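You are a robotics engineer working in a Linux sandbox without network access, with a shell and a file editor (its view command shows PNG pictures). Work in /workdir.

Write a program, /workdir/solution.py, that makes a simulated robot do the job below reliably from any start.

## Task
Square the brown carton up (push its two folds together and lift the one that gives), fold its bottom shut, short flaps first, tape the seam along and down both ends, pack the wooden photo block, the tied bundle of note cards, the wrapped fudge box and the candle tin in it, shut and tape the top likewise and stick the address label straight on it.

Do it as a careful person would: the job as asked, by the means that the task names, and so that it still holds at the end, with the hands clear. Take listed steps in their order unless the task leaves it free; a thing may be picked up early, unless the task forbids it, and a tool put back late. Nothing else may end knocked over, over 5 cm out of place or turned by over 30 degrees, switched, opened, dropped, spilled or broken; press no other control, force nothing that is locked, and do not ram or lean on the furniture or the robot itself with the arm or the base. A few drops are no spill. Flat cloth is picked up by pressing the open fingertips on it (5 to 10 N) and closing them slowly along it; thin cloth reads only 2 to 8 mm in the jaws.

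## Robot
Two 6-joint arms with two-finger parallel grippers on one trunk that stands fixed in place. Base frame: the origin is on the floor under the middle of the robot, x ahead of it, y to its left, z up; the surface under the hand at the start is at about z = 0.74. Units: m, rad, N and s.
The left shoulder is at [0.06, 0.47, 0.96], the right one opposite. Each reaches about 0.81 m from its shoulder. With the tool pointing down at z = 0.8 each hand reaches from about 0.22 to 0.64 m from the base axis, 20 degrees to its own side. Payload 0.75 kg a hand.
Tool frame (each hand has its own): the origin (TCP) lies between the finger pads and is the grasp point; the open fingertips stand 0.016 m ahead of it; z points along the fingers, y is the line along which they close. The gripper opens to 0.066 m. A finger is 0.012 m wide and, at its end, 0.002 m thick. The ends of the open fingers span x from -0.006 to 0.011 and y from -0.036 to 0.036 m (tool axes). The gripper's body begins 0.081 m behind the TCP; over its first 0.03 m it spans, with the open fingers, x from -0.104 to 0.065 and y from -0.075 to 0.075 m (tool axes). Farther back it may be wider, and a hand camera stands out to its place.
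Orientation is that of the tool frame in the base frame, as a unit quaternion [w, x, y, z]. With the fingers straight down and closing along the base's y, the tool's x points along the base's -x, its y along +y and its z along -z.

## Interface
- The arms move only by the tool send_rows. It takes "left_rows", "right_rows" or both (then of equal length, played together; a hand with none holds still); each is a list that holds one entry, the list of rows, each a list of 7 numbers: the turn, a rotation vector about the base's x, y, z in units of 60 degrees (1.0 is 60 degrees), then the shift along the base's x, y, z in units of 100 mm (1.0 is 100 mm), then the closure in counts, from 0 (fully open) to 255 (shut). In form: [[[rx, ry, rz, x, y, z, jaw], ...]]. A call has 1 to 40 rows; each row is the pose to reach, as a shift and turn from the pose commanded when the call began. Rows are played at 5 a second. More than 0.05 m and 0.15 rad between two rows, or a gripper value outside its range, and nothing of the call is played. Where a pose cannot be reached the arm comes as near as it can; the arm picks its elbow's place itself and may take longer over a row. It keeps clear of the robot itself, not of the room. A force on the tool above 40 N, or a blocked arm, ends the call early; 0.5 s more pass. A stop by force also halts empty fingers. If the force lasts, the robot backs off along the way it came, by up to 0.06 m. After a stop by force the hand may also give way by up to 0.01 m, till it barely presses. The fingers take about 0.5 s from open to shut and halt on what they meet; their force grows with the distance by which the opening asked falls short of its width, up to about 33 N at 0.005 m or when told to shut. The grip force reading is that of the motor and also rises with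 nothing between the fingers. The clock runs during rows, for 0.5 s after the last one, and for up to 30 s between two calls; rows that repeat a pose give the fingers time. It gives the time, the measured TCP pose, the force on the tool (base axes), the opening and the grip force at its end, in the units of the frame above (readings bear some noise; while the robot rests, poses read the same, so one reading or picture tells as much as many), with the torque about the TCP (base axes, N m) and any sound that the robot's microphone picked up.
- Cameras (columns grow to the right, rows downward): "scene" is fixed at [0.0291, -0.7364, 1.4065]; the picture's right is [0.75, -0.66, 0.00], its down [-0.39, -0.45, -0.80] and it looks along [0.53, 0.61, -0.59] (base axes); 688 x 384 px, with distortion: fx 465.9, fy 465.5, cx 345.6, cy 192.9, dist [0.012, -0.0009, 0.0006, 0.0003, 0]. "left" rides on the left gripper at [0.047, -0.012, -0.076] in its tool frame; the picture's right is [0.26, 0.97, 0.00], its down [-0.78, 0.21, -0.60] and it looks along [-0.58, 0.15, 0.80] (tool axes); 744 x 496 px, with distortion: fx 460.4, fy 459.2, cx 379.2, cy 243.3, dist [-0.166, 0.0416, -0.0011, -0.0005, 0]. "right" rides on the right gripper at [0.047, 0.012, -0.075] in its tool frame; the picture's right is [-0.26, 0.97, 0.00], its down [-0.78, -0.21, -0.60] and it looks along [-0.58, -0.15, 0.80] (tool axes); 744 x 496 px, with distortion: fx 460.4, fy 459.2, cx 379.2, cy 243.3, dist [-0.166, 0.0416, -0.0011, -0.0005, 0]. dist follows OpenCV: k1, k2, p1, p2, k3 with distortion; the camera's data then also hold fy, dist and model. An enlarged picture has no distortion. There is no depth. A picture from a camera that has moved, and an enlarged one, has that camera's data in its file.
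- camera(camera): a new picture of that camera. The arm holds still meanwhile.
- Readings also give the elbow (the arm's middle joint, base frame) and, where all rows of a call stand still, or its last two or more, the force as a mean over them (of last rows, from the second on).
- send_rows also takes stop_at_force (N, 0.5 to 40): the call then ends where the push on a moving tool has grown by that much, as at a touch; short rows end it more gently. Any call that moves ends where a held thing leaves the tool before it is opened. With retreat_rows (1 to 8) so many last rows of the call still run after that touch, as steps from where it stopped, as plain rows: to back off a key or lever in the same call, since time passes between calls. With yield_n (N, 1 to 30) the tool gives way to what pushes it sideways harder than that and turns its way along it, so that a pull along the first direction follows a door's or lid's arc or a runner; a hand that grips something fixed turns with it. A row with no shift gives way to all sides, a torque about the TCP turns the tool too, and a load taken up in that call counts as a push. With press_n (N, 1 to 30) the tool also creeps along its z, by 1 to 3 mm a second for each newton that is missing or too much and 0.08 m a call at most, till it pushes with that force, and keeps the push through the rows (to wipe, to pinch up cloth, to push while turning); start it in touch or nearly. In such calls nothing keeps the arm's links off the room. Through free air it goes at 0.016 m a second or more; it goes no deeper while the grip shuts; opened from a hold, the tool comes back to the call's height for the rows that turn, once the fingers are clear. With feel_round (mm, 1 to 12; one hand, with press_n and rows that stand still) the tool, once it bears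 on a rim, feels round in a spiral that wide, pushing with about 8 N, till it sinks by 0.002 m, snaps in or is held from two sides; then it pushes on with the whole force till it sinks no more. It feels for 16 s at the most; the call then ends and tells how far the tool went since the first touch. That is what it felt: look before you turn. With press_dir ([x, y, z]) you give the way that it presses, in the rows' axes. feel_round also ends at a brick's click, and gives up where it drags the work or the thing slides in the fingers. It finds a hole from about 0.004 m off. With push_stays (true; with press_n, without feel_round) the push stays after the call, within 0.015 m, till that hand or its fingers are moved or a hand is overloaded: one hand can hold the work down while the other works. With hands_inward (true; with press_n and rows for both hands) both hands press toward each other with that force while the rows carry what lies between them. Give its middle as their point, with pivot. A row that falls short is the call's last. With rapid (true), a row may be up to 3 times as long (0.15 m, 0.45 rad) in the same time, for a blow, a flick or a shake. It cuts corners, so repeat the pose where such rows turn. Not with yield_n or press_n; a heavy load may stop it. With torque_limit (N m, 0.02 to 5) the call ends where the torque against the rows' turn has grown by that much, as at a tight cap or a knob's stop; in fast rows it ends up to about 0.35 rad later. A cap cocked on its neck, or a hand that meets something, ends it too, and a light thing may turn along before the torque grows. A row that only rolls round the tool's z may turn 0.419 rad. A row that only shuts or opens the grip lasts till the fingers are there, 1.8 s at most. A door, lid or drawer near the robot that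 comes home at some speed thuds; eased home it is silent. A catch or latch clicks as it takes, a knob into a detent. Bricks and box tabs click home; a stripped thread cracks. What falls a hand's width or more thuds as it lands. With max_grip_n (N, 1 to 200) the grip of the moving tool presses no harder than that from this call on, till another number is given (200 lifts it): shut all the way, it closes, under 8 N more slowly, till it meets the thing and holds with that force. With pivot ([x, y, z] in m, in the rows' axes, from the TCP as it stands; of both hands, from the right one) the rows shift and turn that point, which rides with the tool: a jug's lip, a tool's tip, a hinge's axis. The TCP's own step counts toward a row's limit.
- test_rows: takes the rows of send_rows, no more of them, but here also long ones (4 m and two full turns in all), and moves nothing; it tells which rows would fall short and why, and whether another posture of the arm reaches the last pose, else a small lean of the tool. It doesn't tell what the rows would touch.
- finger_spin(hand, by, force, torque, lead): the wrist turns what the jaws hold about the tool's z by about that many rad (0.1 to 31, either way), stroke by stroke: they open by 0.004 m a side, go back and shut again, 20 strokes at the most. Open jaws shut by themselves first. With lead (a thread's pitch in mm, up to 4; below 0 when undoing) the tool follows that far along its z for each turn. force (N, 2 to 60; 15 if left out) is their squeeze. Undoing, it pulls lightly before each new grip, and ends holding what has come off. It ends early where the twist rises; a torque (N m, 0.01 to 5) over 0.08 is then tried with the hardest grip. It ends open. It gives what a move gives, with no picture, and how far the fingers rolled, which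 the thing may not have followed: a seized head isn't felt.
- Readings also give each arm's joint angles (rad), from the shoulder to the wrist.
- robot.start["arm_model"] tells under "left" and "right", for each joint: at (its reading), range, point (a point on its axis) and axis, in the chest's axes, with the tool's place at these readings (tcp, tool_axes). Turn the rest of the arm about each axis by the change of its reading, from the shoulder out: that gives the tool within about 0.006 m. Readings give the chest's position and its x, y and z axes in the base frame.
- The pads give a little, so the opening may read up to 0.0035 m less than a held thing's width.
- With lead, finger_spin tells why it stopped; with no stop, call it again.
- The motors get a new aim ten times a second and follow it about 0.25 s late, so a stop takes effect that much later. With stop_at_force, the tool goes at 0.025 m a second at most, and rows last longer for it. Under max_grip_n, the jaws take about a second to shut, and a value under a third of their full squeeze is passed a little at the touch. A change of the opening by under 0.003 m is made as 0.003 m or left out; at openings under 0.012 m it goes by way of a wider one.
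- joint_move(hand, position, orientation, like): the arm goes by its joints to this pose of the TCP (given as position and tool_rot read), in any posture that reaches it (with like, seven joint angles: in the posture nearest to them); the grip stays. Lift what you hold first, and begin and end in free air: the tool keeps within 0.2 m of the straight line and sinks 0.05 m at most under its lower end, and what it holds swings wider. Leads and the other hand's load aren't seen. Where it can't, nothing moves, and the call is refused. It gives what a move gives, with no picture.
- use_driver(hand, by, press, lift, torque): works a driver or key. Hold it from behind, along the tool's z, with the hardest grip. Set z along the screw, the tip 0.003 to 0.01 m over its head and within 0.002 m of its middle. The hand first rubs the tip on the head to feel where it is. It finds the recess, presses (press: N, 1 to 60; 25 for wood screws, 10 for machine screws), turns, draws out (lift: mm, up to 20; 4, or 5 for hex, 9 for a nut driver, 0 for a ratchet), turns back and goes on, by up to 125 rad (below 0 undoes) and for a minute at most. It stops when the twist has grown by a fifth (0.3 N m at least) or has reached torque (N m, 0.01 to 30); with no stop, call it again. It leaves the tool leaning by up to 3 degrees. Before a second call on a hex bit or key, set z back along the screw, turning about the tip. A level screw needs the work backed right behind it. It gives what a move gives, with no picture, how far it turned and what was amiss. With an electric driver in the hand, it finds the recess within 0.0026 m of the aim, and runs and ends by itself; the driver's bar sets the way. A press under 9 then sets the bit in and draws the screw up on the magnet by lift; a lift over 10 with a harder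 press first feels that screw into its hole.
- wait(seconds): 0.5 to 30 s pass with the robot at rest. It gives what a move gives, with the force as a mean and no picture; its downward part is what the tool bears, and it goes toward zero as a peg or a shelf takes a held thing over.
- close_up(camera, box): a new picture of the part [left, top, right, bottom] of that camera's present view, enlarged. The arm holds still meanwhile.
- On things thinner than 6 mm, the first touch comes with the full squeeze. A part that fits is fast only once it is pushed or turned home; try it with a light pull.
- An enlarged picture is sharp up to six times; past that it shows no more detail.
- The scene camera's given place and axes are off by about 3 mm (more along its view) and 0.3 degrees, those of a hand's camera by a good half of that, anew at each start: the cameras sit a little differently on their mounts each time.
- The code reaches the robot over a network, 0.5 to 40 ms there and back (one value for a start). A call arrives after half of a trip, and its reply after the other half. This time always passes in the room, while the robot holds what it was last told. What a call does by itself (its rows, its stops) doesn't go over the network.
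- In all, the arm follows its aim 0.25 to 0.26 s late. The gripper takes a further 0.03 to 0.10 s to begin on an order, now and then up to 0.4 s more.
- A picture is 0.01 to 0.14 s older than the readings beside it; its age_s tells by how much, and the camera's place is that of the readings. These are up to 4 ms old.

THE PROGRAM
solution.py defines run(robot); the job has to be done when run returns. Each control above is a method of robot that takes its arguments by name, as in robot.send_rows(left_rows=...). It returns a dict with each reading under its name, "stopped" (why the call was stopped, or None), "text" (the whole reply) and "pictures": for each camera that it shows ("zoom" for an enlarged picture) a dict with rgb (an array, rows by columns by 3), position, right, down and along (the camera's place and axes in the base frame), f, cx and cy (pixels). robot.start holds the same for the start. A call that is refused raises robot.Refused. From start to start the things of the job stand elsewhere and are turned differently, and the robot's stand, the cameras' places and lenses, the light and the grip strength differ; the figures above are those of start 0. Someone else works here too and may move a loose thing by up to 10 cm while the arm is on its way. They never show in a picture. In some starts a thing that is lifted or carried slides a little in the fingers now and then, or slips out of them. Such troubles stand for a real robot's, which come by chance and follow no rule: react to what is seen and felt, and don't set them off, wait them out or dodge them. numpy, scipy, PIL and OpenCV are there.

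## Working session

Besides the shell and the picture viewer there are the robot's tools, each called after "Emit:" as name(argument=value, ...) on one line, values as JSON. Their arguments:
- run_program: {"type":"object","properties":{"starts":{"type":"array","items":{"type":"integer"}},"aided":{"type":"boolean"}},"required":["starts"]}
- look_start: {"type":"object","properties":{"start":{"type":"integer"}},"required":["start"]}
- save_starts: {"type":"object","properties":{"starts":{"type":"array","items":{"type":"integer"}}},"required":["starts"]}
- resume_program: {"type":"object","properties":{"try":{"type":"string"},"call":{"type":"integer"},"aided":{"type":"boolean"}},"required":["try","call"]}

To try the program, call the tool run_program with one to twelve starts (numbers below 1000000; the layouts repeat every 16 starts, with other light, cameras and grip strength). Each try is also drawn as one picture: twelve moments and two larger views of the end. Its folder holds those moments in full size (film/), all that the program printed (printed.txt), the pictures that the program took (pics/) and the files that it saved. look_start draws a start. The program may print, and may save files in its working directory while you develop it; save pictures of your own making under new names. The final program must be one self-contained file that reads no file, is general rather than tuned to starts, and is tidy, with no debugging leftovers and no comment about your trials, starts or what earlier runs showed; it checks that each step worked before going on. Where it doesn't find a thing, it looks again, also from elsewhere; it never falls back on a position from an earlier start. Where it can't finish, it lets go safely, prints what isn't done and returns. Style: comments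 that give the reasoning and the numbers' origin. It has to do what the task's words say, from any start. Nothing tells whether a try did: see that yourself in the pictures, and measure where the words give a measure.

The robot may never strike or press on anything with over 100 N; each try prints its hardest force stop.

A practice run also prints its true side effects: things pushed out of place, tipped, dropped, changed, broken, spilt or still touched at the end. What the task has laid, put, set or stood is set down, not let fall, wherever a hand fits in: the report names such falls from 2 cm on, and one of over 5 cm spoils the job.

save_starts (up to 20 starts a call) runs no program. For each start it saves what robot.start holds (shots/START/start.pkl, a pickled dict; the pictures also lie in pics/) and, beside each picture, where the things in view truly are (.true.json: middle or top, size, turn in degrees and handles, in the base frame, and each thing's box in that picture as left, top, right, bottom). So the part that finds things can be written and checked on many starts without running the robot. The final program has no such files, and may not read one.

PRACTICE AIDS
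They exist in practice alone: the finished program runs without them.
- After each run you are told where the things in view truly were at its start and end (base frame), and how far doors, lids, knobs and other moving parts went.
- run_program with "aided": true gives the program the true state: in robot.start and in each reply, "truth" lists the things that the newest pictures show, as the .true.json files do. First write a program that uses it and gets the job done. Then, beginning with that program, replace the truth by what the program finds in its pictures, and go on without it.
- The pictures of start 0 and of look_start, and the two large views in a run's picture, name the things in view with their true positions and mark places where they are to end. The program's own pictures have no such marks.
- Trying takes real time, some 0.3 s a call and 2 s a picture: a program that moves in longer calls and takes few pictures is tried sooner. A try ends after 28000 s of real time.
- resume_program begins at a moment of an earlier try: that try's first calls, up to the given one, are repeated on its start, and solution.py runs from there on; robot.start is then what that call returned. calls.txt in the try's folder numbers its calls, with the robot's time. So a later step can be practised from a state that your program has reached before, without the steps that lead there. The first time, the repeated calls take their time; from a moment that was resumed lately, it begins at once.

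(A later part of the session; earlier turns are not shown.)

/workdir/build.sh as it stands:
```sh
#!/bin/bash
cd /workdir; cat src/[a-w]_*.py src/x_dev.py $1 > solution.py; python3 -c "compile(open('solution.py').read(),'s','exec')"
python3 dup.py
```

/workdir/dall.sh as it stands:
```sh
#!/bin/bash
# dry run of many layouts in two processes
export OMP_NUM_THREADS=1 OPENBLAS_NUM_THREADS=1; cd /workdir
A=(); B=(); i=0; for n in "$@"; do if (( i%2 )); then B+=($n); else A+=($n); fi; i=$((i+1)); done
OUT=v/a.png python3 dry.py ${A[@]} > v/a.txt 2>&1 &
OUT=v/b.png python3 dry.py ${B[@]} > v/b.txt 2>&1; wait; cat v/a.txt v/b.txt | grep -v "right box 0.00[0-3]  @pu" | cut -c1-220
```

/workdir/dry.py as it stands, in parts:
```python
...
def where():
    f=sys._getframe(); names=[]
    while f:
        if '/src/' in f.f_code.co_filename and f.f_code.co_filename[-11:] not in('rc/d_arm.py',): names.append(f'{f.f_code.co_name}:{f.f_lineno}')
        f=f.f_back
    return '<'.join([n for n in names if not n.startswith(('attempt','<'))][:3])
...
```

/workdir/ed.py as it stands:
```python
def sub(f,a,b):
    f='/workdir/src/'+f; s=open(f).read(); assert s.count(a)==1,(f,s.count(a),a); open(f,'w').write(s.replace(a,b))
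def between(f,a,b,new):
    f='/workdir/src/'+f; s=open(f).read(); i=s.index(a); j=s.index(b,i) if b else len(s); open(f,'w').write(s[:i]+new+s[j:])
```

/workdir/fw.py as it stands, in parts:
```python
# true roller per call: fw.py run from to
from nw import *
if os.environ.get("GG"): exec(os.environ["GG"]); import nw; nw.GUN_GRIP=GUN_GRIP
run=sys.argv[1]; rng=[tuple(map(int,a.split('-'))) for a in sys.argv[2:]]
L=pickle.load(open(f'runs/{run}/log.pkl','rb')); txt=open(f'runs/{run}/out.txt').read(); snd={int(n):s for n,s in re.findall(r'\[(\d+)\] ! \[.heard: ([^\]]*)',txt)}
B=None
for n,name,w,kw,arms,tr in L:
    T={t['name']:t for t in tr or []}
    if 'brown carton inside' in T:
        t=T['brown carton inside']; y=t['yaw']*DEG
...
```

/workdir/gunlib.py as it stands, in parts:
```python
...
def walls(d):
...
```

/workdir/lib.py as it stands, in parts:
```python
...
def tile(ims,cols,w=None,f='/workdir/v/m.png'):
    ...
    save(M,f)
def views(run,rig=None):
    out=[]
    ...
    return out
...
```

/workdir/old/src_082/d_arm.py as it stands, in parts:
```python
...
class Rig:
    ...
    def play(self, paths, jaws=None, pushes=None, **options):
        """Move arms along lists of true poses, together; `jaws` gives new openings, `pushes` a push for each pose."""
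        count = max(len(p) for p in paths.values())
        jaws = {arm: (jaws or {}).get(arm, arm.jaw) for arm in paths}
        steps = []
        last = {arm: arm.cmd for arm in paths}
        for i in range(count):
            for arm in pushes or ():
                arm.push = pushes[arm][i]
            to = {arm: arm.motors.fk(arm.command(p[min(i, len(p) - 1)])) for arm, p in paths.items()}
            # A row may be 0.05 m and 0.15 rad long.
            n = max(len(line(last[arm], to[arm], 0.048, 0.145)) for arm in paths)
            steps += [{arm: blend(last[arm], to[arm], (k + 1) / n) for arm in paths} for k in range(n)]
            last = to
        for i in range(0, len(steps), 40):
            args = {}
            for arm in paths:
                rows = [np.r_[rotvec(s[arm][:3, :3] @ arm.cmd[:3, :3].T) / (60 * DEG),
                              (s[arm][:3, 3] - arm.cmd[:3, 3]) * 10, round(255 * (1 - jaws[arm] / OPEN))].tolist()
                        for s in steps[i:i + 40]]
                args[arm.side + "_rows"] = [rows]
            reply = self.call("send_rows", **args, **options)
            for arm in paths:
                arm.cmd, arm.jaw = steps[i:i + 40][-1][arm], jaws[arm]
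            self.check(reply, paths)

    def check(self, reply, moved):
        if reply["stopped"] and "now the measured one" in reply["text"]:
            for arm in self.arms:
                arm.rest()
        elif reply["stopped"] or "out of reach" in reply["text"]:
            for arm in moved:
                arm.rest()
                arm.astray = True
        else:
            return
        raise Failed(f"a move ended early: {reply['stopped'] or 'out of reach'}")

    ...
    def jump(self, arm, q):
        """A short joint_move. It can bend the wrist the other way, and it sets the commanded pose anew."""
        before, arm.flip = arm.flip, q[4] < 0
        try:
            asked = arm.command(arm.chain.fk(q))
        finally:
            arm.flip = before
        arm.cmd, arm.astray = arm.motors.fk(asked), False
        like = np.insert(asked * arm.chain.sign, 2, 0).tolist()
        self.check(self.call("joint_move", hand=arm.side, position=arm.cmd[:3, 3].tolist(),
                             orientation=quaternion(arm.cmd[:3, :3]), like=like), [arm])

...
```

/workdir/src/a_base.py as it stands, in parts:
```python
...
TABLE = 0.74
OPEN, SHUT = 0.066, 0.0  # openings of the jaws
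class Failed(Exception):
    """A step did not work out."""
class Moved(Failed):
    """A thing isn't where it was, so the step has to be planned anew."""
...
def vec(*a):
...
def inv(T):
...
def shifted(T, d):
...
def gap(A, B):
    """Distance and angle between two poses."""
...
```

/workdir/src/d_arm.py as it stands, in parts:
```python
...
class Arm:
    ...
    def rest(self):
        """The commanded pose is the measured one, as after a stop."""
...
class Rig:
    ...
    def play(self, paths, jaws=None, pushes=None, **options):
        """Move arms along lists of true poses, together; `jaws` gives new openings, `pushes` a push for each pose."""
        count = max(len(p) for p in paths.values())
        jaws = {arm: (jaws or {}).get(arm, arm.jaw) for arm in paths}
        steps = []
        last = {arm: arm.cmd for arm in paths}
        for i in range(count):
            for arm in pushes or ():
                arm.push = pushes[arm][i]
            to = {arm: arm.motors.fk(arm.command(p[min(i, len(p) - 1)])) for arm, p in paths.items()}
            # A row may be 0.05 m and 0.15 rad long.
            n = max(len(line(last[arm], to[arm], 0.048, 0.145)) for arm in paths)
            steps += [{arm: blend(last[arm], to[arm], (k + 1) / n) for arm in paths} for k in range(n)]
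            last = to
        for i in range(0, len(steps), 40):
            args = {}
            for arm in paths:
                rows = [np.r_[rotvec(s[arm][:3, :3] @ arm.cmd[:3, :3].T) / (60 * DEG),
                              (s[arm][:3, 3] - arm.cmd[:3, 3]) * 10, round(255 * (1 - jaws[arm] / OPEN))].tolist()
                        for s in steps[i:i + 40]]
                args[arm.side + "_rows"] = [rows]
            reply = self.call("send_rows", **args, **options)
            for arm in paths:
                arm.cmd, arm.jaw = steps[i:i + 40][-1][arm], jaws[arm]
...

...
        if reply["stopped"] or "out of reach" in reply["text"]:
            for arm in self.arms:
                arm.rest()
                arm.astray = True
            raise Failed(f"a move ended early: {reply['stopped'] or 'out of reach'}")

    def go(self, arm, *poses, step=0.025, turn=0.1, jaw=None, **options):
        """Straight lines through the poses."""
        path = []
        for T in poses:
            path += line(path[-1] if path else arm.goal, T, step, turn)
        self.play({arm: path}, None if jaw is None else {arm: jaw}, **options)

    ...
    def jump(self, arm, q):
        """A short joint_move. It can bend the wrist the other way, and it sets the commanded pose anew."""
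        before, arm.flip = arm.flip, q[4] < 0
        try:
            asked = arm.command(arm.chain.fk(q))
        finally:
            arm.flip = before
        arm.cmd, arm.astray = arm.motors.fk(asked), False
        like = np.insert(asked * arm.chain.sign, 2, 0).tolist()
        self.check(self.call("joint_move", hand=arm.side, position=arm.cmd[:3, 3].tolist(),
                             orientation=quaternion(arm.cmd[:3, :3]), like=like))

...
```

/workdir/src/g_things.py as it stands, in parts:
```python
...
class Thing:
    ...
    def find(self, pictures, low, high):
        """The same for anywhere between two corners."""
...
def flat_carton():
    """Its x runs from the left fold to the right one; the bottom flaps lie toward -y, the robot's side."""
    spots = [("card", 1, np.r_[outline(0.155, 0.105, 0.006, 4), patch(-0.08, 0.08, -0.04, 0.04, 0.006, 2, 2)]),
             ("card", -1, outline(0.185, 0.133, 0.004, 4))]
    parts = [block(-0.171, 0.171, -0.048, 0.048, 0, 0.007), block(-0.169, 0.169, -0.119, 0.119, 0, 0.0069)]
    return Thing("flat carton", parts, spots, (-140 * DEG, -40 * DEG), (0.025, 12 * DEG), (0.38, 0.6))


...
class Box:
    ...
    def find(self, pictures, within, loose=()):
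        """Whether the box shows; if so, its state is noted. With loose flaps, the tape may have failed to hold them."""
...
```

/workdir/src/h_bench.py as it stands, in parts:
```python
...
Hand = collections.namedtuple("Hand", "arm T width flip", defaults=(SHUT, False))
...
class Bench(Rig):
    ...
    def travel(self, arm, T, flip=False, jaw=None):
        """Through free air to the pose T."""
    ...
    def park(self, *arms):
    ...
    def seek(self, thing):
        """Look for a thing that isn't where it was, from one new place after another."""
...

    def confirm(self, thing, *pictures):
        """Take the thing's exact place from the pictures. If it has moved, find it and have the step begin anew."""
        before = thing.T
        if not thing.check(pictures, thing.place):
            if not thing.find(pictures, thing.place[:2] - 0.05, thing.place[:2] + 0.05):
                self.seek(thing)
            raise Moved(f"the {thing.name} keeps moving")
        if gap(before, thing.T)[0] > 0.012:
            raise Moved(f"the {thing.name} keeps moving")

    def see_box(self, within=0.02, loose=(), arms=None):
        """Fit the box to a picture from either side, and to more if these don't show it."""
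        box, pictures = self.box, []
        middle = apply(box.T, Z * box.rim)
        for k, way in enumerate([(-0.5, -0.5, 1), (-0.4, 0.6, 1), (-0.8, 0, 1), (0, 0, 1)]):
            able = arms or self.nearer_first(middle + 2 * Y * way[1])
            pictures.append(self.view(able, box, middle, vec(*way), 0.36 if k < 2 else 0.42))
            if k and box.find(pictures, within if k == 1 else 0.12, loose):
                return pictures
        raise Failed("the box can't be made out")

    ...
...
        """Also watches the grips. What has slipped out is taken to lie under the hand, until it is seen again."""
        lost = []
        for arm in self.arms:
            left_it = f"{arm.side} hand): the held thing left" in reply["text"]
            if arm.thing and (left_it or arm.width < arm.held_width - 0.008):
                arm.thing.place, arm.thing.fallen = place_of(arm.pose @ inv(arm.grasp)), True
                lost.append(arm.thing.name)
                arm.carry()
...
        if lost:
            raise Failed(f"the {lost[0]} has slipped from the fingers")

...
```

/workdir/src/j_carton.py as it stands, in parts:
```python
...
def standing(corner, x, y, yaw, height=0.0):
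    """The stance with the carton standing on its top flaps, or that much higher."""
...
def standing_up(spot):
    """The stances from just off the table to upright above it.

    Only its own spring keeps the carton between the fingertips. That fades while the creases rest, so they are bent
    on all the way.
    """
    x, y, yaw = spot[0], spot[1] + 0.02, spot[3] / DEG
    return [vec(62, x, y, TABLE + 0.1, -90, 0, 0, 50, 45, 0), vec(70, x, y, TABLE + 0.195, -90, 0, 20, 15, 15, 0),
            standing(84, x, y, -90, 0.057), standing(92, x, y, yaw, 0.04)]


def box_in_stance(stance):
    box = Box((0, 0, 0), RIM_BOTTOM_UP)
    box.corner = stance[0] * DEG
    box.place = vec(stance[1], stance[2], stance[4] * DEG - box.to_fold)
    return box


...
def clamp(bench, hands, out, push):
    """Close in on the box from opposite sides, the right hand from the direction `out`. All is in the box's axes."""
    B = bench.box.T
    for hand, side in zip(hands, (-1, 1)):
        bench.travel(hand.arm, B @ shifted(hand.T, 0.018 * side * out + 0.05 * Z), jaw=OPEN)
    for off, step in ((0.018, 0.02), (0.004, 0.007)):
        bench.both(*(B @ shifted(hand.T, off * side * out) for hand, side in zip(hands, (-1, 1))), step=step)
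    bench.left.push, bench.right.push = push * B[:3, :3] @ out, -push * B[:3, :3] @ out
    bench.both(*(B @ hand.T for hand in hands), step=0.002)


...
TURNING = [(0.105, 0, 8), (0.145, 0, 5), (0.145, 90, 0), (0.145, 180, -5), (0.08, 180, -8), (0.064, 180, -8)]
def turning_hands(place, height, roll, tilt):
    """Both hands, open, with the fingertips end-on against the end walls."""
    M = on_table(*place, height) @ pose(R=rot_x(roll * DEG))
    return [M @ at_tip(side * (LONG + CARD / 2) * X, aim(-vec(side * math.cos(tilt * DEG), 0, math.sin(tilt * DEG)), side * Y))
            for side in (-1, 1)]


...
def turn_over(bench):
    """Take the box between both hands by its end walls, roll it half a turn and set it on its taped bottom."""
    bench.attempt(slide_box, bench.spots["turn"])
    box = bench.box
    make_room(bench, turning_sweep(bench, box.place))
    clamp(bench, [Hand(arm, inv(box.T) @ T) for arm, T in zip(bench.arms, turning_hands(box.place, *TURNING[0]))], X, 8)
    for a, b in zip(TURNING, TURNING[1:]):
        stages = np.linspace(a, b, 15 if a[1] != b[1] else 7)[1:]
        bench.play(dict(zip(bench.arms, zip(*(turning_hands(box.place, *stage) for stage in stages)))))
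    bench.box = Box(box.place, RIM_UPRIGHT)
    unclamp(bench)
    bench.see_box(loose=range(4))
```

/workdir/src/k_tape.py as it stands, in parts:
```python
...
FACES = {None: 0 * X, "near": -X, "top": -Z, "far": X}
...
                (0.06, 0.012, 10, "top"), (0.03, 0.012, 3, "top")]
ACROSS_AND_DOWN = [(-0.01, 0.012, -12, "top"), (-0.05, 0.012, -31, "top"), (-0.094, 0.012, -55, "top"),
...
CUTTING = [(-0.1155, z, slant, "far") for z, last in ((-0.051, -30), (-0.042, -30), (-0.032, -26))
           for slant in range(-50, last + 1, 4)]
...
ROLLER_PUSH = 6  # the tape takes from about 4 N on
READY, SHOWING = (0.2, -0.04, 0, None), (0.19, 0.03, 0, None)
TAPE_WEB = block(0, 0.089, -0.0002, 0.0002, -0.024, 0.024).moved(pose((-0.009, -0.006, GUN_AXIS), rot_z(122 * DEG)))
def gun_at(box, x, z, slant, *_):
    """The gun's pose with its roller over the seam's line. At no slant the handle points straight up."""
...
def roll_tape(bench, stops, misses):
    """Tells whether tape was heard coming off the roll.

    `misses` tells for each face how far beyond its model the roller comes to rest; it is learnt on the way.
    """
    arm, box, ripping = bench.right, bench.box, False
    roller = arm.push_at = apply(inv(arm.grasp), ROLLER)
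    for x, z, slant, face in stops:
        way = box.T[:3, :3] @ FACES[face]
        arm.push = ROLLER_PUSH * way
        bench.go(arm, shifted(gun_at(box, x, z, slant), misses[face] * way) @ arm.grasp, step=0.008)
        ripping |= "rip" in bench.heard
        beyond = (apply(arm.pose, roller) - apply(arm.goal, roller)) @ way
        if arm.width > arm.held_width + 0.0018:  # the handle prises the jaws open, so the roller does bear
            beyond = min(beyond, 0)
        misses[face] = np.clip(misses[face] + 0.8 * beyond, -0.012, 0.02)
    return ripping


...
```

```bash
cd /workdir; python3 - <<'E'
from ed import *
between('k_tape.py','UP_THE_END = ','CUTTING = ','''UP_THE_END = [(0.14, -0.05, 45, None), (0.1155, -0.05, 48, "near"), (0.1155, -0.046, 54, "near"),
              (0.1155, -0.022, 56, "near"), (0.1155, 0.003, 56, "near")]
ONTO_THE_TOP = [(0.117, 0.026, 30, None), (0.095, 0.022, 20, None), (0.095, 0.012, 20, "top"), (0.095, 0.012, 20, "top"),
                (0.06, 0.012, 10, "top"), (0.03, 0.012, 3, "top")]
ACROSS_AND_DOWN = [(-0.01, 0.012, -12, "top"), (-0.05, 0.012, -31, "top"), (-0.094, 0.012, -55, "top"),
                   (-0.124, 0.013, -60, None), (-0.124, -0.012, -62, None), (-0.1155, -0.012, -64, "far"),
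                   (-0.1155, -0.012, -64, "far"), (-0.1155, -0.031, -64, "far"), (-0.1155, -0.05, -60, "far")]
''')
# 1: after any stop the commanded poses are set anew
between('d_arm.py','    def check(self, reply, moved):','    def go(self','''    def check(self, reply):
        if reply["stopped"] or "out of reach" in reply["text"]:
            for arm in self.arms:
                arm.rest()
                arm.astray = True
            raise Failed(f"a move ended early: {reply['stopped'] or 'out of reach'}")

''')
sub('d_arm.py','self.check(reply, paths)','self.check(reply)')
sub('d_arm.py','like=like), [arm])','like=like))')
sub('h_bench.py','def check(self, reply, moved):','def check(self, reply):')
sub('h_bench.py','super().check(reply, moved)','super().check(reply)')
E
grep -n "regain\|astray" src/*.py; grep -n -B3 -A12 "left the tool\|held thing" runs/090_start44/out.txt | cut -c1-250 | head -50; cat > ex/e55.py <<'E'
RESUME=[('090_start37',7)]
STOP=8
E
./build.sh ex/e55.py
```

```text
src/d_arm.py:52:        self.astray = True  # the robot's commanded pose is known only roughly; at the start the arm has sagged from it
src/d_arm.py:185:                arm.astray = True
src/d_arm.py:221:        arm.cmd, arm.astray = arm.motors.fk(asked), False
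src/d_arm.py:226:    def regain(self):
src/d_arm.py:229:            if arm.astray:
src/e_calib.py:174:    rig.regain()
src/w_main.py:54:    bench.regain()
19-[118]   left holds photo block w=0.0534
20-[129]   saw fudge box [ 0.46  -0.001 35.466] sup 0.91 col 0.69 err [2.2 3.1] 0.5 @confirm<pick_up<move_ware
21-[134]   left holds fudge box w=0.0496
22:[136] ! ['stopped in row 7 (left hand): the held thing left the tool; the commanded pose is now the measured one'] @ move_ware<move_aside
23:[136] RETRY: a move ended early: stopped in row 7 (left hand): the held thing left the tool; the commanded pose is now the measured one
24-[139]   saw fudge box [ 0.435  0.035 48.656] sup 0.92 col 0.86 err [1.4 4.6] 0.7 @find<seek<find_fallen
25-[141]   saw fudge box [ 0.437  0.033 48.759] sup 0.90 col 0.86 err [3.2 2.9] 0.8 @confirm<pick_up<move_ware
26-[147] RETRY: the fingers miss the fudge box
27-[150]   saw fudge box [ 0.436  0.034 48.297] sup 0.89 col 0.87 err [2.5 3.7] 0.3 @confirm<pick_up<move_ware
28-[156] RETRY: the fingers miss the fudge box
29-[159]   saw fudge box [ 0.436  0.033 48.233] sup 0.89 col 0.86 err [2.4 3.5] 0.2 @confirm<pick_up<move_ware
30-[165] FAILED Failed('the fingers miss the fudge box') ['clear_table:1632', 'attempt:1444', 'move_aside:1625', 'move_ware:1592', 'pick_up:1556']
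```

Emit:
resume_program(try="090_start37", call=217, aided=true)

```text
start 37: the program ran to its end; ended at 767 s after 83 calls; force stops 0; side effects: none; picture: runs/096_start37/film.png
truly, at the start (base frame, m): brown carton middle [0.439, -0.12, 0.742], turned -111.0 degrees; wooden photo block middle [0.341, 0.11, 0.752], turned -27.0 degrees; brown carton inside top [0.4, -0.105, 0.813], turned -111.0 degrees; tied bundle of note cards middle [0.469, 0.076, 0.75], turned -93.0 degrees; wrapped fudge box middle [0.357, 0.246, 0.757], turned -118.0 degrees; candle tin middle [0.545, 0.282, 0.757], turned 92.0 degrees; address label middle [0.57, 0.135, 0.815], turned -103.0 degrees; brown carton front bottom flap middle [0.361, -0.09, 0.742], turned to 0.0 degrees (shut 90.0, open 0.0); brown carton left bottom flap middle [0.375, -0.063, 0.748], turned to 0.0 degrees (shut 90.0, open 0.0); brown carton back bottom flap middle [0.31, -0.22, 0.751], turned to 0.0 degrees (shut 90.0, open 0.0); brown carton left wall middle [0.45, -0.092, 0.748], turned to 2.0 degrees (shut 90.0, open 0.0); brown carton back wall middle [0.388, -0.25, 0.751], turned to 178.0 degrees (shut 90.0, open 0.0); brown carton left top flap middle [0.524, -0.121, 0.748], turned to 0.0 degrees (shut 90.0, open 0.0); brown carton front top flap middle [0.517, -0.151, 0.742], turned to 0.0 degrees (shut 90.0, open 0.0); brown carton back top flap middle [0.466, -0.281, 0.751], turned to 0.0 degrees (shut 90.0, open 0.0); label feeder middle [0.595, 0.129, 0.777], turned -103.0 degrees
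truly, at the end (base frame, m): brown carton middle [0.317, -0.132, 0.859], turned -48.0 degrees; wooden photo block middle [0.424, 0.314, 0.752], turned 91.0 degrees; brown carton inside top [0.371, -0.084, 0.901], turned -48.0 degrees; tied bundle of note cards middle [0.291, 0.313, 0.75], turned 91.0 degrees; wrapped fudge box middle [0.357, 0.246, 0.757], turned -118.0 degrees; candle tin middle [0.545, 0.282, 0.757], turned 92.0 degrees; address label middle [0.57, 0.135, 0.815], turned -103.0 degrees; brown carton left wall middle [0.303, -0.008, 0.859], turned to 89.5 degrees (shut 90.0, open 0.0); brown carton right wall middle [0.439, -0.16, 0.859], turned to 89.5 degrees (shut 90.0, open 0.0); brown carton left bottom flap middle [0.327, -0.035, 0.903], turned to 90.0 degrees (shut 90.0, open 0.0); brown carton right bottom flap middle [0.415, -0.133, 0.903], turned to 90.0 degrees (shut 90.0, open 0.0); brown carton front bottom flap middle [0.344, -0.108, 0.907], turned to 90.3 degrees (shut 90.0, open 0.0); brown carton right top flap middle [0.439, -0.16, 0.779], turned to 0.0 degrees (shut 90.0, open 0.0); brown carton left top flap middle [0.303, -0.008, 0.779], turned to 0.0 degrees (shut 90.0, open 0.0); brown carton back bottom flap middle [0.398, -0.06, 0.907], turned to 90.3 degrees (shut 90.0, open 0.0); red tape gun middle [0.485, -0.485, 0.769], turned 4.0 degrees
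truly, parts that move: brown carton front bottom flap turns from 90 (shut) to 0 (open) degrees: 0 at the start, 0 to 90.3 on the way, 90.3 at the end; brown carton left bottom flap turns from 90 (shut) to 0 (open) degrees: 0 at the start, 0 to 90.1 on the way, 90 at the end; brown carton back bottom flap turns from 90 (shut) to 0 (open) degrees: 0 at the start, 0 to 90.3 on the way, 90.3 at the end; brown carton left wall turns from 90 (shut) to 0 (open) degrees: 2 at the start, 2 to 89.6 on the way, 89.5 at the end; brown carton back wall turns from 90 (shut) to 0 (open) degrees: 178 at the start, 90.4 to 178 on the way, 90.5 at the end; brown carton left top flap turns from 90 (shut) to 0 (open) degrees: 0 at the start, 0 to 0 on the way, 0 at the end; brown carton front top flap turns from 90 (shut) to 0 (open) degrees: 0 at the start, 0 to 1 on the way, 1 at the end; brown carton back top flap turns from 90 (shut) to 0 (open) degrees: 0 at the start, -2.5 to 1.3 on the way, -0.5 at the end
```

```bash
cd /workdir; export OMP_NUM_THREADS=1 OPENBLAS_NUM_THREADS=1; cat runs/096_start37/out.txt | cut -c1-200; python3 fw.py 096_start37 246-254 263-282
```

```text
[221]   saw tape gun [ 0.62  -0.533  2.39 ] sup 0.92 col 2.60 err [-6.9 -8.4] -1.6 @confirm<take_gun<tape_once
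[226]   right holds tape gun w=0.0224
[234]   saw box [ 0.37  -0.082] [-49.  90.  86.  90.  53.  53.] sup 0.91 err [ 0.9 -1.2] -0.4 | bb=52 fb=52 lb=88 lw=90 rb=88 @find<see_box<lay_tape
[240]   gun roller off [ 0.5 -3.3 -8.5] w=0.0218
[248] ! ['heard: rip'] @ roll_tape<lay_tape
[274] ! ['heard: snap'] @ roll_tape<lay_tape
[294]   saw box [ 0.371 -0.086] [-49.  90.  90.  90.  90.  90.] sup 0.79 err [ 0.4 -1.7] -0.7 | bb=90 fb=90 lb=90 lw=90 rb=90 @find<see_box<check_tape
[300] spy  [  0.371  -0.084 -48.   ] bb=90 fb=90 lb=90 lw=90 rb=90
   tape_seam done, cpu 13
== mark 8 call 300 t 767
END
246 true [118  -5 -86] hand [107 -10 -50] goal [114  -9 -49] sl 44 turn [1.9 9.8] w23.8 F [ 2 -4 -1] box [369 -81] 
247 true [117  -3 -70] hand [105 -11 -28] goal [113  -9 -25] sl 45 turn [ 2.7 11.5] w24.5 F [ 4  0 -9] box [369 -81] 
248 true [117  -3 -45] hand [105 -11  -3] goal [113  -9   0] sl 45 turn [ 2.7 11.5] w24.5 F [ 4 -1 -8] box [369 -81] rip'
249 true [123   2   6] hand [122 -11  21] goal [122  -9  25] sl 28 turn [4.2 2.1] w22.1 F [ 1  0 -8] box [369 -81] 
250 true [99  2  7] hand [99 -9 20] goal [100  -9  21] sl 19 turn [3.7 1.1] w21.8 F [ 3  5 -5] box [369 -81] 
251 true [97  1  5] hand [105  -6  14] goal [100  -9  11] sl 21 turn [ 2.5 -1.7] w22.1 F [3 2 8] box [369 -81] 
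252 true [96  2  7] hand [106  -8  14] goal [100  -9  14] sl 22 turn [ 3.3 -2.7] w22.1 F [ 1  3 -1] box [369 -81] 
253 true [65 -2  6] hand [68 -8 16] goal [65 -9 14] sl 11 turn [ 2.2 -1. ] w21.8 F [1 4 3] box [369 -81] 
254 true [36 -6  7] hand [38 -9 17] goal [35 -9 16] sl 4 turn [ 1.6 -1. ] w21.8 F [ 1  0 -1] box [369 -81] 
263 true [-112  -16  -13] hand [-122   -7  -11] goal [-121   -8   -9] sl -62 turn [-1.2  0.2] w21.8 F [ 0  0 -2] box [369 -81] 
264 true [-106  -15  -19] hand [-108   -7   -7] goal [-113   -8   -9] sl -62 turn [-1.1 -3.5] w22.8 F [-5  1 -1] box [369 -81] 
265 true [-105  -15  -28] hand [-102   -7   -8] goal [-109   -8   -9] sl -59 turn [-1.  -6.3] w23.5 F [-10   4  -6] box [369 -81] 
266 true [-106  -12  -50] hand [-98  -7 -25] goal [-103   -8  -28] sl -56 turn [-0.1 -8.4] w23.8 F [-6  1  0] box [369 -81] 
267 true [-106  -13  -71] hand [-94  -7 -44] goal [-103   -8  -47] sl -52 turn [-0.5 -9.5] w24.1 F [-5 -1  0] box [369 -81] 
268 true [-108  -11  -75] hand [-90  -6 -48] goal [-103   -8  -48] sl -42 turn [ -0.3 -10.2] w24.1 F [-8  4 -7] box [369 -81] 
269 true [-111  -11  -72] hand [-91  -5 -47] goal [-102   -8  -48] sl -38 turn [ -0.7 -10.1] w24.1 F [-9  4 -5] box [369 -81] 
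270 true [-115  -12  -70] hand [-93  -6 -46] goal [-102   -8  -49] sl -34 turn [ -0.8 -10.2] w24.1 F [-9  4 -5] box [369 -81] 
271 true [-118   -8  -66] hand [-93  -5 -43] goal [-102   -8  -49] sl -30 turn [  0.1 -10.8] w24.1 F [-9  4 -3] box [369 -81] 
272 true [-121   -9  -64] hand [-96  -6 -42] goal [-102   -8  -49] sl -26 turn [ -0.1 -10.2] w24.1 F [-9  4 -2] box [369 -81] 
273 true [-123  -11  -61] hand [-96  -5 -41] goal [-102   -8  -49] sl -22 turn [ -0.9 -10.5] w24.1 F [-11   4  -2] box [369 -81] 
274 true [-107   -9  -67] hand [-85  -5 -38] goal [-103   -8  -39] sl -40 turn [ -0.3 -11.6] w24.5 F [ 2 -3 -1] box [369 -81] snap'
275 true [-167  -14  -75] hand [-138   -9  -53] goal [-136   -8  -48] sl -26 turn [ -0.3 -11.7] w24.5 F [ 0  1 -7] box [369 -81] 
276 true [-174   -3   24] hand [-157   -8   37] goal [-155   -7   41] sl -8 turn [ 2.6 -6.8] w23.5 F [ 0  0 -8] box [369 -81] 
277 true [-174   -3   25] hand [-157   -8   37] goal [-155   -7   41] sl -8 turn [ 2.6 -6.6] w23.1 F [ 0  1 -7] box [369 -81] 
278 true [-172   -1   27] hand [-157   -7   39] goal [-155   -7   41] sl -9 turn [ 2.9 -6.3] w23.1 F [-1  0 -7] box [369 -81] 
279 true [-172   -1   27] hand [-157   -7   39] goal [-155   -7   41] sl -9 turn [ 2.8 -6.1] w23.1 F [ 0  0 -7] box [369 -81] 
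280 true [-47   1  73] hand [-46  -7  86] goal [-45  -8  90] sl 1 turn [ 3.1 -1.2] w21.8 F [-2  5 -3] box [369 -81] 
281 true [198   9 -59] hand [200  -3 -44] goal [202  -1 -40] sl 2 turn [ 3.6 -1.1] w21.8 F [ 0  2 -2] box [369 -81] 
282 true [ 282 -151 -157] hand [ 276 -150 -138] goal [ 274 -152 -141] sl 18 turn [4.3 0.4] w21.8 F [-1 -5  1] box [369 -81] 
```

```bash
cd /workdir; export OMP_NUM_THREADS=1 OPENBLAS_NUM_THREADS=1; cat > legs.py <<'E'
from lib import *
ims=[]
for run in sys.argv[1:]:
    for v in [v for v in views(run) if 'check_tape' in v.where and 'see_box' not in v.where]:
        im=cv2.resize(v.rgb[80:400,200:560],(225,200),interpolation=cv2.INTER_AREA); cv2.putText(im,f'{run[:3]}_{run[9:]} {v.n}',(3,14),0,0.45,(255,255,0)); ims.append(im)
tile(ims,min(len(ims),8))
E
python3 legs.py 096_start37 090_start38 090_start40
```

```text
(no output)
```

View /workdir/v/m.png

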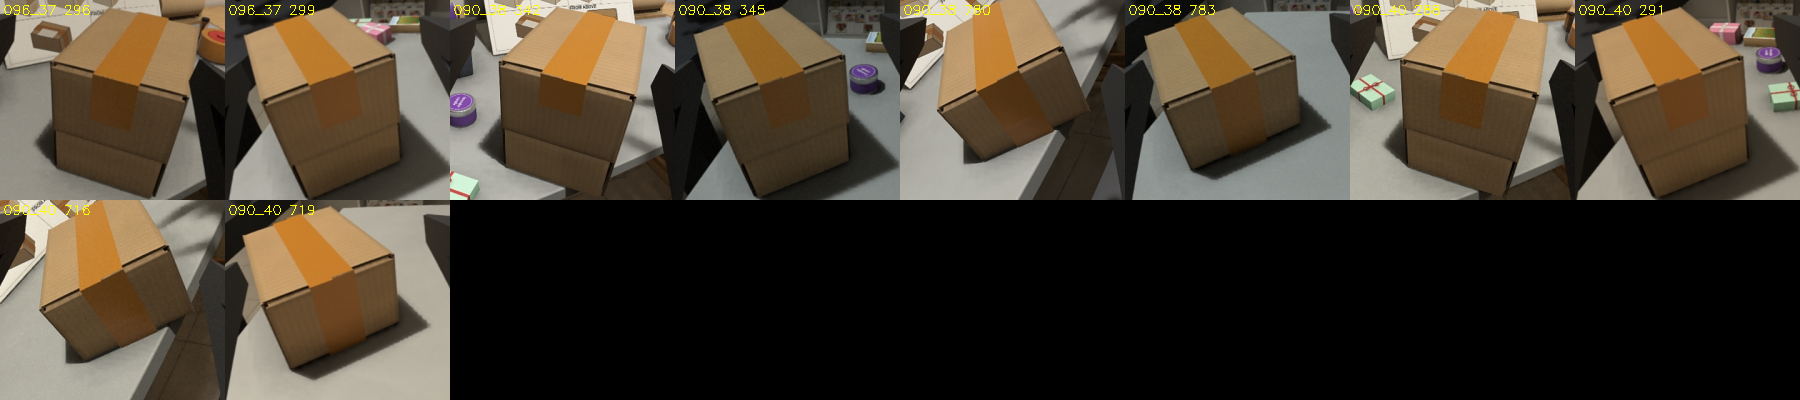

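```bash
cd /workdir; python3 - <<'E'
from ed import *
sub('k_tape.py','''        bench.go(arm, shifted(gun_at(box, x, z, slant), misses[face] * way) @ arm.grasp, step=0.008)
''','''        if face in ("near", "far"):
            z += ROCKING * np.clip(arm.width - arm.held_width, 0, 0.003)
        bench.go(arm, shifted(gun_at(box, x, z, slant), misses[face] * way) @ arm.grasp, step=0.008)
''')
sub('k_tape.py','READY, SHOWING =','''ROCKING = 8  # as the handle rocks between the pads, the roller sinks by so many times what the jaws are prised open
READY, SHOWING =''')
sub('k_tape.py','(0.1155, 0.003, 56, "near")','(0.1155, 0.0, 56, "near")')
sub('g_things.py','(0.38, 0.6))','(0.38, 0.4))')
between('h_bench.py','    def confirm(self','    def see_box(','''    def confirm(self, thing, *pictures):
        """Take the thing's exact place from the pictures. If it has moved, find it and have the step begin anew."""
        before, hands = thing.T, [(arm, arm.goal, arm.flip) for arm in self.arms]
        near = thing.check(pictures, thing.place) or thing.find(pictures, thing.place[:2] - 0.05, thing.place[:2] + 0.05)
        if not near:
            self.seek(thing)
        distance, angle = gap(before, thing.T)
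        if distance > 0.012 or angle > 0.2:
            raise Moved(f"the {thing.name} keeps moving")
        if not near:
            self.park()
            for hand in hands:
                self.travel(*hand)

''')
sub('j_carton.py','''0.05 * Z), jaw=OPEN)
    for off, step in''','''0.05 * Z), jaw=hand.width)
    for off, step in''')
sub('j_carton.py','''    """Both hands, open, with the fingertips end-on against the end walls."""''','''    """Both hands with the fingertips end-on against the end walls."""''')
sub('j_carton.py','''    clamp(bench, [Hand(arm, inv(box.T) @ T) for arm, T in zip(bench.arms, turning_hands(box.place, *TURNING[0]))], X, 8)
''','''    # One hand shut and one open make three points, which all bear however the hands are skewed.
    holds = [inv(box.T) @ T for T in turning_hands(box.place, *TURNING[0])]
    clamp(bench, list(map(Hand, bench.arms, holds, (SHUT, OPEN))), X, 11)
''')
between('j_carton.py','    return [vec(62, x, y','def box_in_stance','''    return [vec(62, x, y, TABLE + 0.092, -90, 0, 0, 50, 45, 0), vec(76, x, y, TABLE + 0.108, -90, 0, 0, 14, 14, 0),
            vec(80, x, y, TABLE + 0.195, -90, 0, 20, 8, 8, 0), standing(86, x, y, -90, 0.057), standing(92, x, y, yaw, 0.04)]


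''')
sub('j_carton.py','''    on all the way.
''','''    on all the way. It stays just over the table, where it can't roll, until the hands are end-on to its folds.
''')
E
./dall.sh $(seq 0 15)
```

```text
layout 0
    {'flat': [0.372, -0.26, -90.0, -85.0], 'work': [0.36, -0.08, -50.0], 'turn': [0.375, -0.2, -90.0], 'pack': [0.39, -0.27, -50.0]}
   raising (0.38, -0.57, 7.5)
   right ease 0.025 [-0.27  0.38  1.83  2.98 -0.91 -0.1 ] @travel:144<take_gun:99<tape_once:242
   right ease 0.030 [-0.27  0.4   1.84  2.97 -0.87 -0.1 ] @take_gun:101<tape_once:242<tape_seam:249
   right ease 0.022 [-0.27  0.36  1.83  2.98 -0.93 -0.11] @return_gun:130<tape_once:244<tape_seam:249
   raising (0.38, -0.57, 7.5)
   right trunk 0.014  @roll_tape:168<lay_tape:199<tape_once:243
    calls 550 rows 4183 pics 60 picks 12 cpu 32
layout 2
    {'flat': [0.416, -0.12, -90.0, -65.0], 'work': [0.39, -0.06, -50.0], 'turn': [0.405, -0.1, -90.0], 'pack': [0.405, -0.27, -50.0]}
   raising (0.42, -0.48, 7.5)
   raising (0.42, -0.48, 7.5)
   right trunk 0.014  @roll_tape:168<lay_tape:199<tape_once:243
    calls 562 rows 4261 pics 61 picks 13 cpu 36
layout 4
    {'flat': [0.374, -0.26, -90.0, -85.0], 'work': [0.375, -0.08, -50.0], 'turn': [0.42, -0.2, -90.0], 'pack': [0.39, -0.27, -50.0]}
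   raising (0.38, -0.57, 7.5)
   raising (0.38, -0.57, 7.5)
   right trunk 0.014  @roll_tape:168<lay_tape:199<tape_once:243
    calls 548 rows 4183 pics 60 picks 12 cpu 34
layout 6
    {'flat': [0.416, -0.24, -90.0, -75.0], 'work': [0.39, -0.06, -50.0], 'turn': [0.405, -0.1, -90.0], 'pack': [0.405, -0.27, -50.0]}
   raising (0.38, -0.48, 7.5)
   raising (0.38, -0.48, 7.5)
   right trunk 0.014  @roll_tape:168<lay_tape:199<tape_once:243
    calls 573 rows 4289 pics 62 picks 14 cpu 36
layout 8
    {'flat': [0.422, -0.18, -90.0, -75.0], 'work': [0.39, -0.06, -50.0], 'turn': [0.405, -0.1, -90.0], 'pack': [0.405, -0.27, -50.0]}
   raising (0.42, -0.57, 5)
   raising (0.42, -0.57, 5)
   right trunk 0.014  @roll_tape:168<lay_tape:199<tape_once:243
    calls 536 rows 4046 pics 58 picks 12 cpu 28
layout 10
    {'flat': [0.404, -0.2, -90.0, -75.0], 'work': [0.39, -0.06, -50.0], 'turn': [0.375, -0.1, -90.0], 'pack': [0.405, -0.27, -50.0]}
   raising (0.42, -0.48, 7.5)
   right box 0.003  @travel:144<pick_up:32<move_ware:79
   right box -0.001  @pick_up:35<move_ware:79<pack:54
   raising (0.42, -0.48, 7.5)
   right trunk 0.014  @roll_tape:168<lay_tape:199<tape_once:243
    calls 553 rows 4113 pics 59 picks 13 cpu 30
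layout 12
    {'flat': [0.374, -0.24, -90.0, -75.0], 'work': [0.375, -0.08, -50.0], 'turn': [0.405, -0.14, -90.0], 'pack': [0.39, -0.27, -50.0]}
   raising (0.38, -0.57, 5)
   raising (0.38, -0.57, 5)
   right trunk 0.014  @roll_tape:168<lay_tape:199<tape_once:243
    calls 596 rows 4335 pics 64 picks 16 cpu 44
layout 14
    {'flat': [0.37, -0.12, -90.0, -65.0], 'work': [0.375, -0.04, -50.0], 'turn': [0.375, -0.06, -90.0], 'pack': [0.39, -0.27, -50.0]}
   raising (0.42, -0.48, 7.5)
   raising (0.42, -0.48, 7.5)
   right trunk 0.014  @roll_tape:168<lay_tape:199<tape_once:243
    calls 553 rows 4167 pics 59 picks 13 cpu 43
layout 1
    {'flat': [0.39, -0.06, -90.0, -65.0], 'work': [0.36, -0.02, -50.0], 'turn': [0.39, -0.0, -90.0], 'pack': [0.375, -0.25, -50.0]}
   raising (0.42, -0.48, 7.5)
   raising (0.38, -0.48, 5)
   right ease 0.034 [ 0.18  0.26  2.03  3.03 -0.88  0.34] @travel:144<take_gun:99<tape_once:242
   right ease 0.037 [ 0.18  0.29  2.04  3.03 -0.84  0.34] @take_gun:101<tape_once:242<tape_seam:249
   right trunk 0.014  @roll_tape:168<lay_tape:199<tape_once:243
   right ease 0.031 [ 0.18  0.24  2.02  3.03 -0.91  0.34] @return_gun:130<tape_once:244<tape_seam:249
    calls 552 rows 4117 pics 59 picks 13 cpu 39
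layout 3
    {'flat': [0.372, -0.28, -90.0, -75.0], 'work': [0.375, -0.08, -50.0], 'turn': [0.375, -0.2, -90.0], 'pack': [0.39, -0.27, -50.0]}
   right feeder 0.001  @put_down:55<move_ware:82<move_aside:112
   right feeder 0.002  @put_down:65<move_ware:82<move_aside:112
   raising (0.38, -0.57, 3)
   right backdrop -0.001  @move_gun:118<take_gun:110<tape_once:242
   right backdrop -0.001  @move_gun:118<return_gun:128<tape_once:244
   raising (0.38, -0.57, 3)
   right trunk 0.014  @roll_tape:168<lay_tape:199<tape_once:243
    calls 574 rows 4315 pics 62 picks 14 cpu 39
layout 5
    {'flat': [0.37, -0.12, -90.0, -75.0], 'work': [0.375, -0.08, -50.0], 'turn': [0.39, -0.12, -90.0], 'pack': [0.39, -0.27, -50.0]}
   raising (0.42, -0.48, 3)
   raising (0.42, -0.48, 3)
   right trunk 0.014  @roll_tape:168<lay_tape:199<tape_once:243
    calls 539 rows 4117 pics 58 picks 12 cpu 32
layout 7
    {'flat': [0.376, -0.1, -90.0, -75.0], 'work': [0.375, -0.06, -50.0], 'turn': [0.39, -0.06, -90.0], 'pack': [0.39, -0.27, -50.0]}
   raising (0.42, -0.48, 7.5)
   raising (0.42, -0.48, 7.5)
   right trunk 0.014  @roll_tape:168<lay_tape:199<tape_once:243
    calls 551 rows 4191 pics 59 picks 13 cpu 39
layout 9
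    {'flat': [0.378, -0.06, -90.0, -65.0], 'work': [0.36, -0.02, -50.0], 'turn': [0.39, -0.0, -90.0], 'pack': [0.36, -0.27, -50.0]}
   raising (0.42, -0.48, 7.5)
   raising (0.42, -0.48, 7.5)
   right trunk 0.014  @roll_tape:168<lay_tape:199<tape_once:243
    calls 563 rows 4249 pics 61 picks 13 cpu 40
layout 11
    {'flat': [0.426, -0.06, -90.0, -65.0], 'work': [0.39, -0.04, -50.0], 'turn': [0.39, -0.04, -90.0], 'pack': [0.405, -0.21, -50.0]}
   raising (0.42, -0.48, 10)
   raising (0.42, -0.48, 10)
   right trunk 0.014  @roll_tape:168<lay_tape:199<tape_once:243
    calls 545 rows 3960 pics 57 picks 13 cpu 40
layout 13
    {'flat': [0.366, -0.1, -90.0, -75.0], 'work': [0.375, -0.06, -50.0], 'turn': [0.39, -0.1, -90.0], 'pack': [0.39, -0.27, -50.0]}
   raising (0.38, -0.57, 5)
   raising (0.38, -0.57, 5)
   right trunk 0.014  @roll_tape:168<lay_tape:199<tape_once:243
    calls 552 rows 4150 pics 59 picks 13 cpu 43
layout 15
    {'flat': [0.368, -0.1, -90.0, -75.0], 'work': [0.375, -0.08, -50.0], 'turn': [0.375, -0.1, -90.0], 'pack': [0.39, -0.27, -50.0]}
   raising (0.42, -0.48, 3)
   raising (0.42, -0.48, 3)
   right trunk 0.014  @roll_tape:168<lay_tape:199<tape_once:243
    calls 539 rows 4091 pics 57 picks 13 cpu 40
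```

```bash
cd /workdir; ls; wc -l src/*.py; cat ex/e55.py; cat build.sh
```

```text
bl.py
bt.py
build.sh
chk.py
dall.sh
db.pkl
des.py
dry.py
dup.py
dv.py
ed.py
ends.py
ex
film.py
fit.py
fw.py
g.py
gl.py
gunlib.py
last.sh
layouts.py
legs.py
lg.py
lib.py
mk.sh
mkdb.py
mont.py
nf.py
nw.py
old
orth.py
pics
runs
s1.py
s2.py
s3.py
s4.py
s5.py
s6.py
sfm.py
shots
solution.py
sq.py
src
start0
stiff.py
t1.py
t2.py
t3.py
t4.py
t5.py
tr.py
tw.py
v
vw.py
vz.py
   121 src/a_base.py
    30 src/b_cam.py
    67 src/c_kin.py
   119 src/c_room.py
   260 src/d_arm.py
   188 src/e_calib.py
   165 src/f_sight.py
   238 src/g_things.py
   324 src/h_bench.py
   167 src/i_carry.py
   414 src/j_carton.py
   249 src/k_tape.py
    89 src/l_pack.py
    92 src/m_label.py
    95 src/w_main.py
   106 src/x_dev.py
  2724 total
RESUME=[('090_start37',7)]
STOP=8
#!/bin/bash
cd /workdir; cat src/[a-w]_*.py src/x_dev.py $1 > solution.py; python3 -c "compile(open('solution.py').read(),'s','exec')"
python3 dup.py
```

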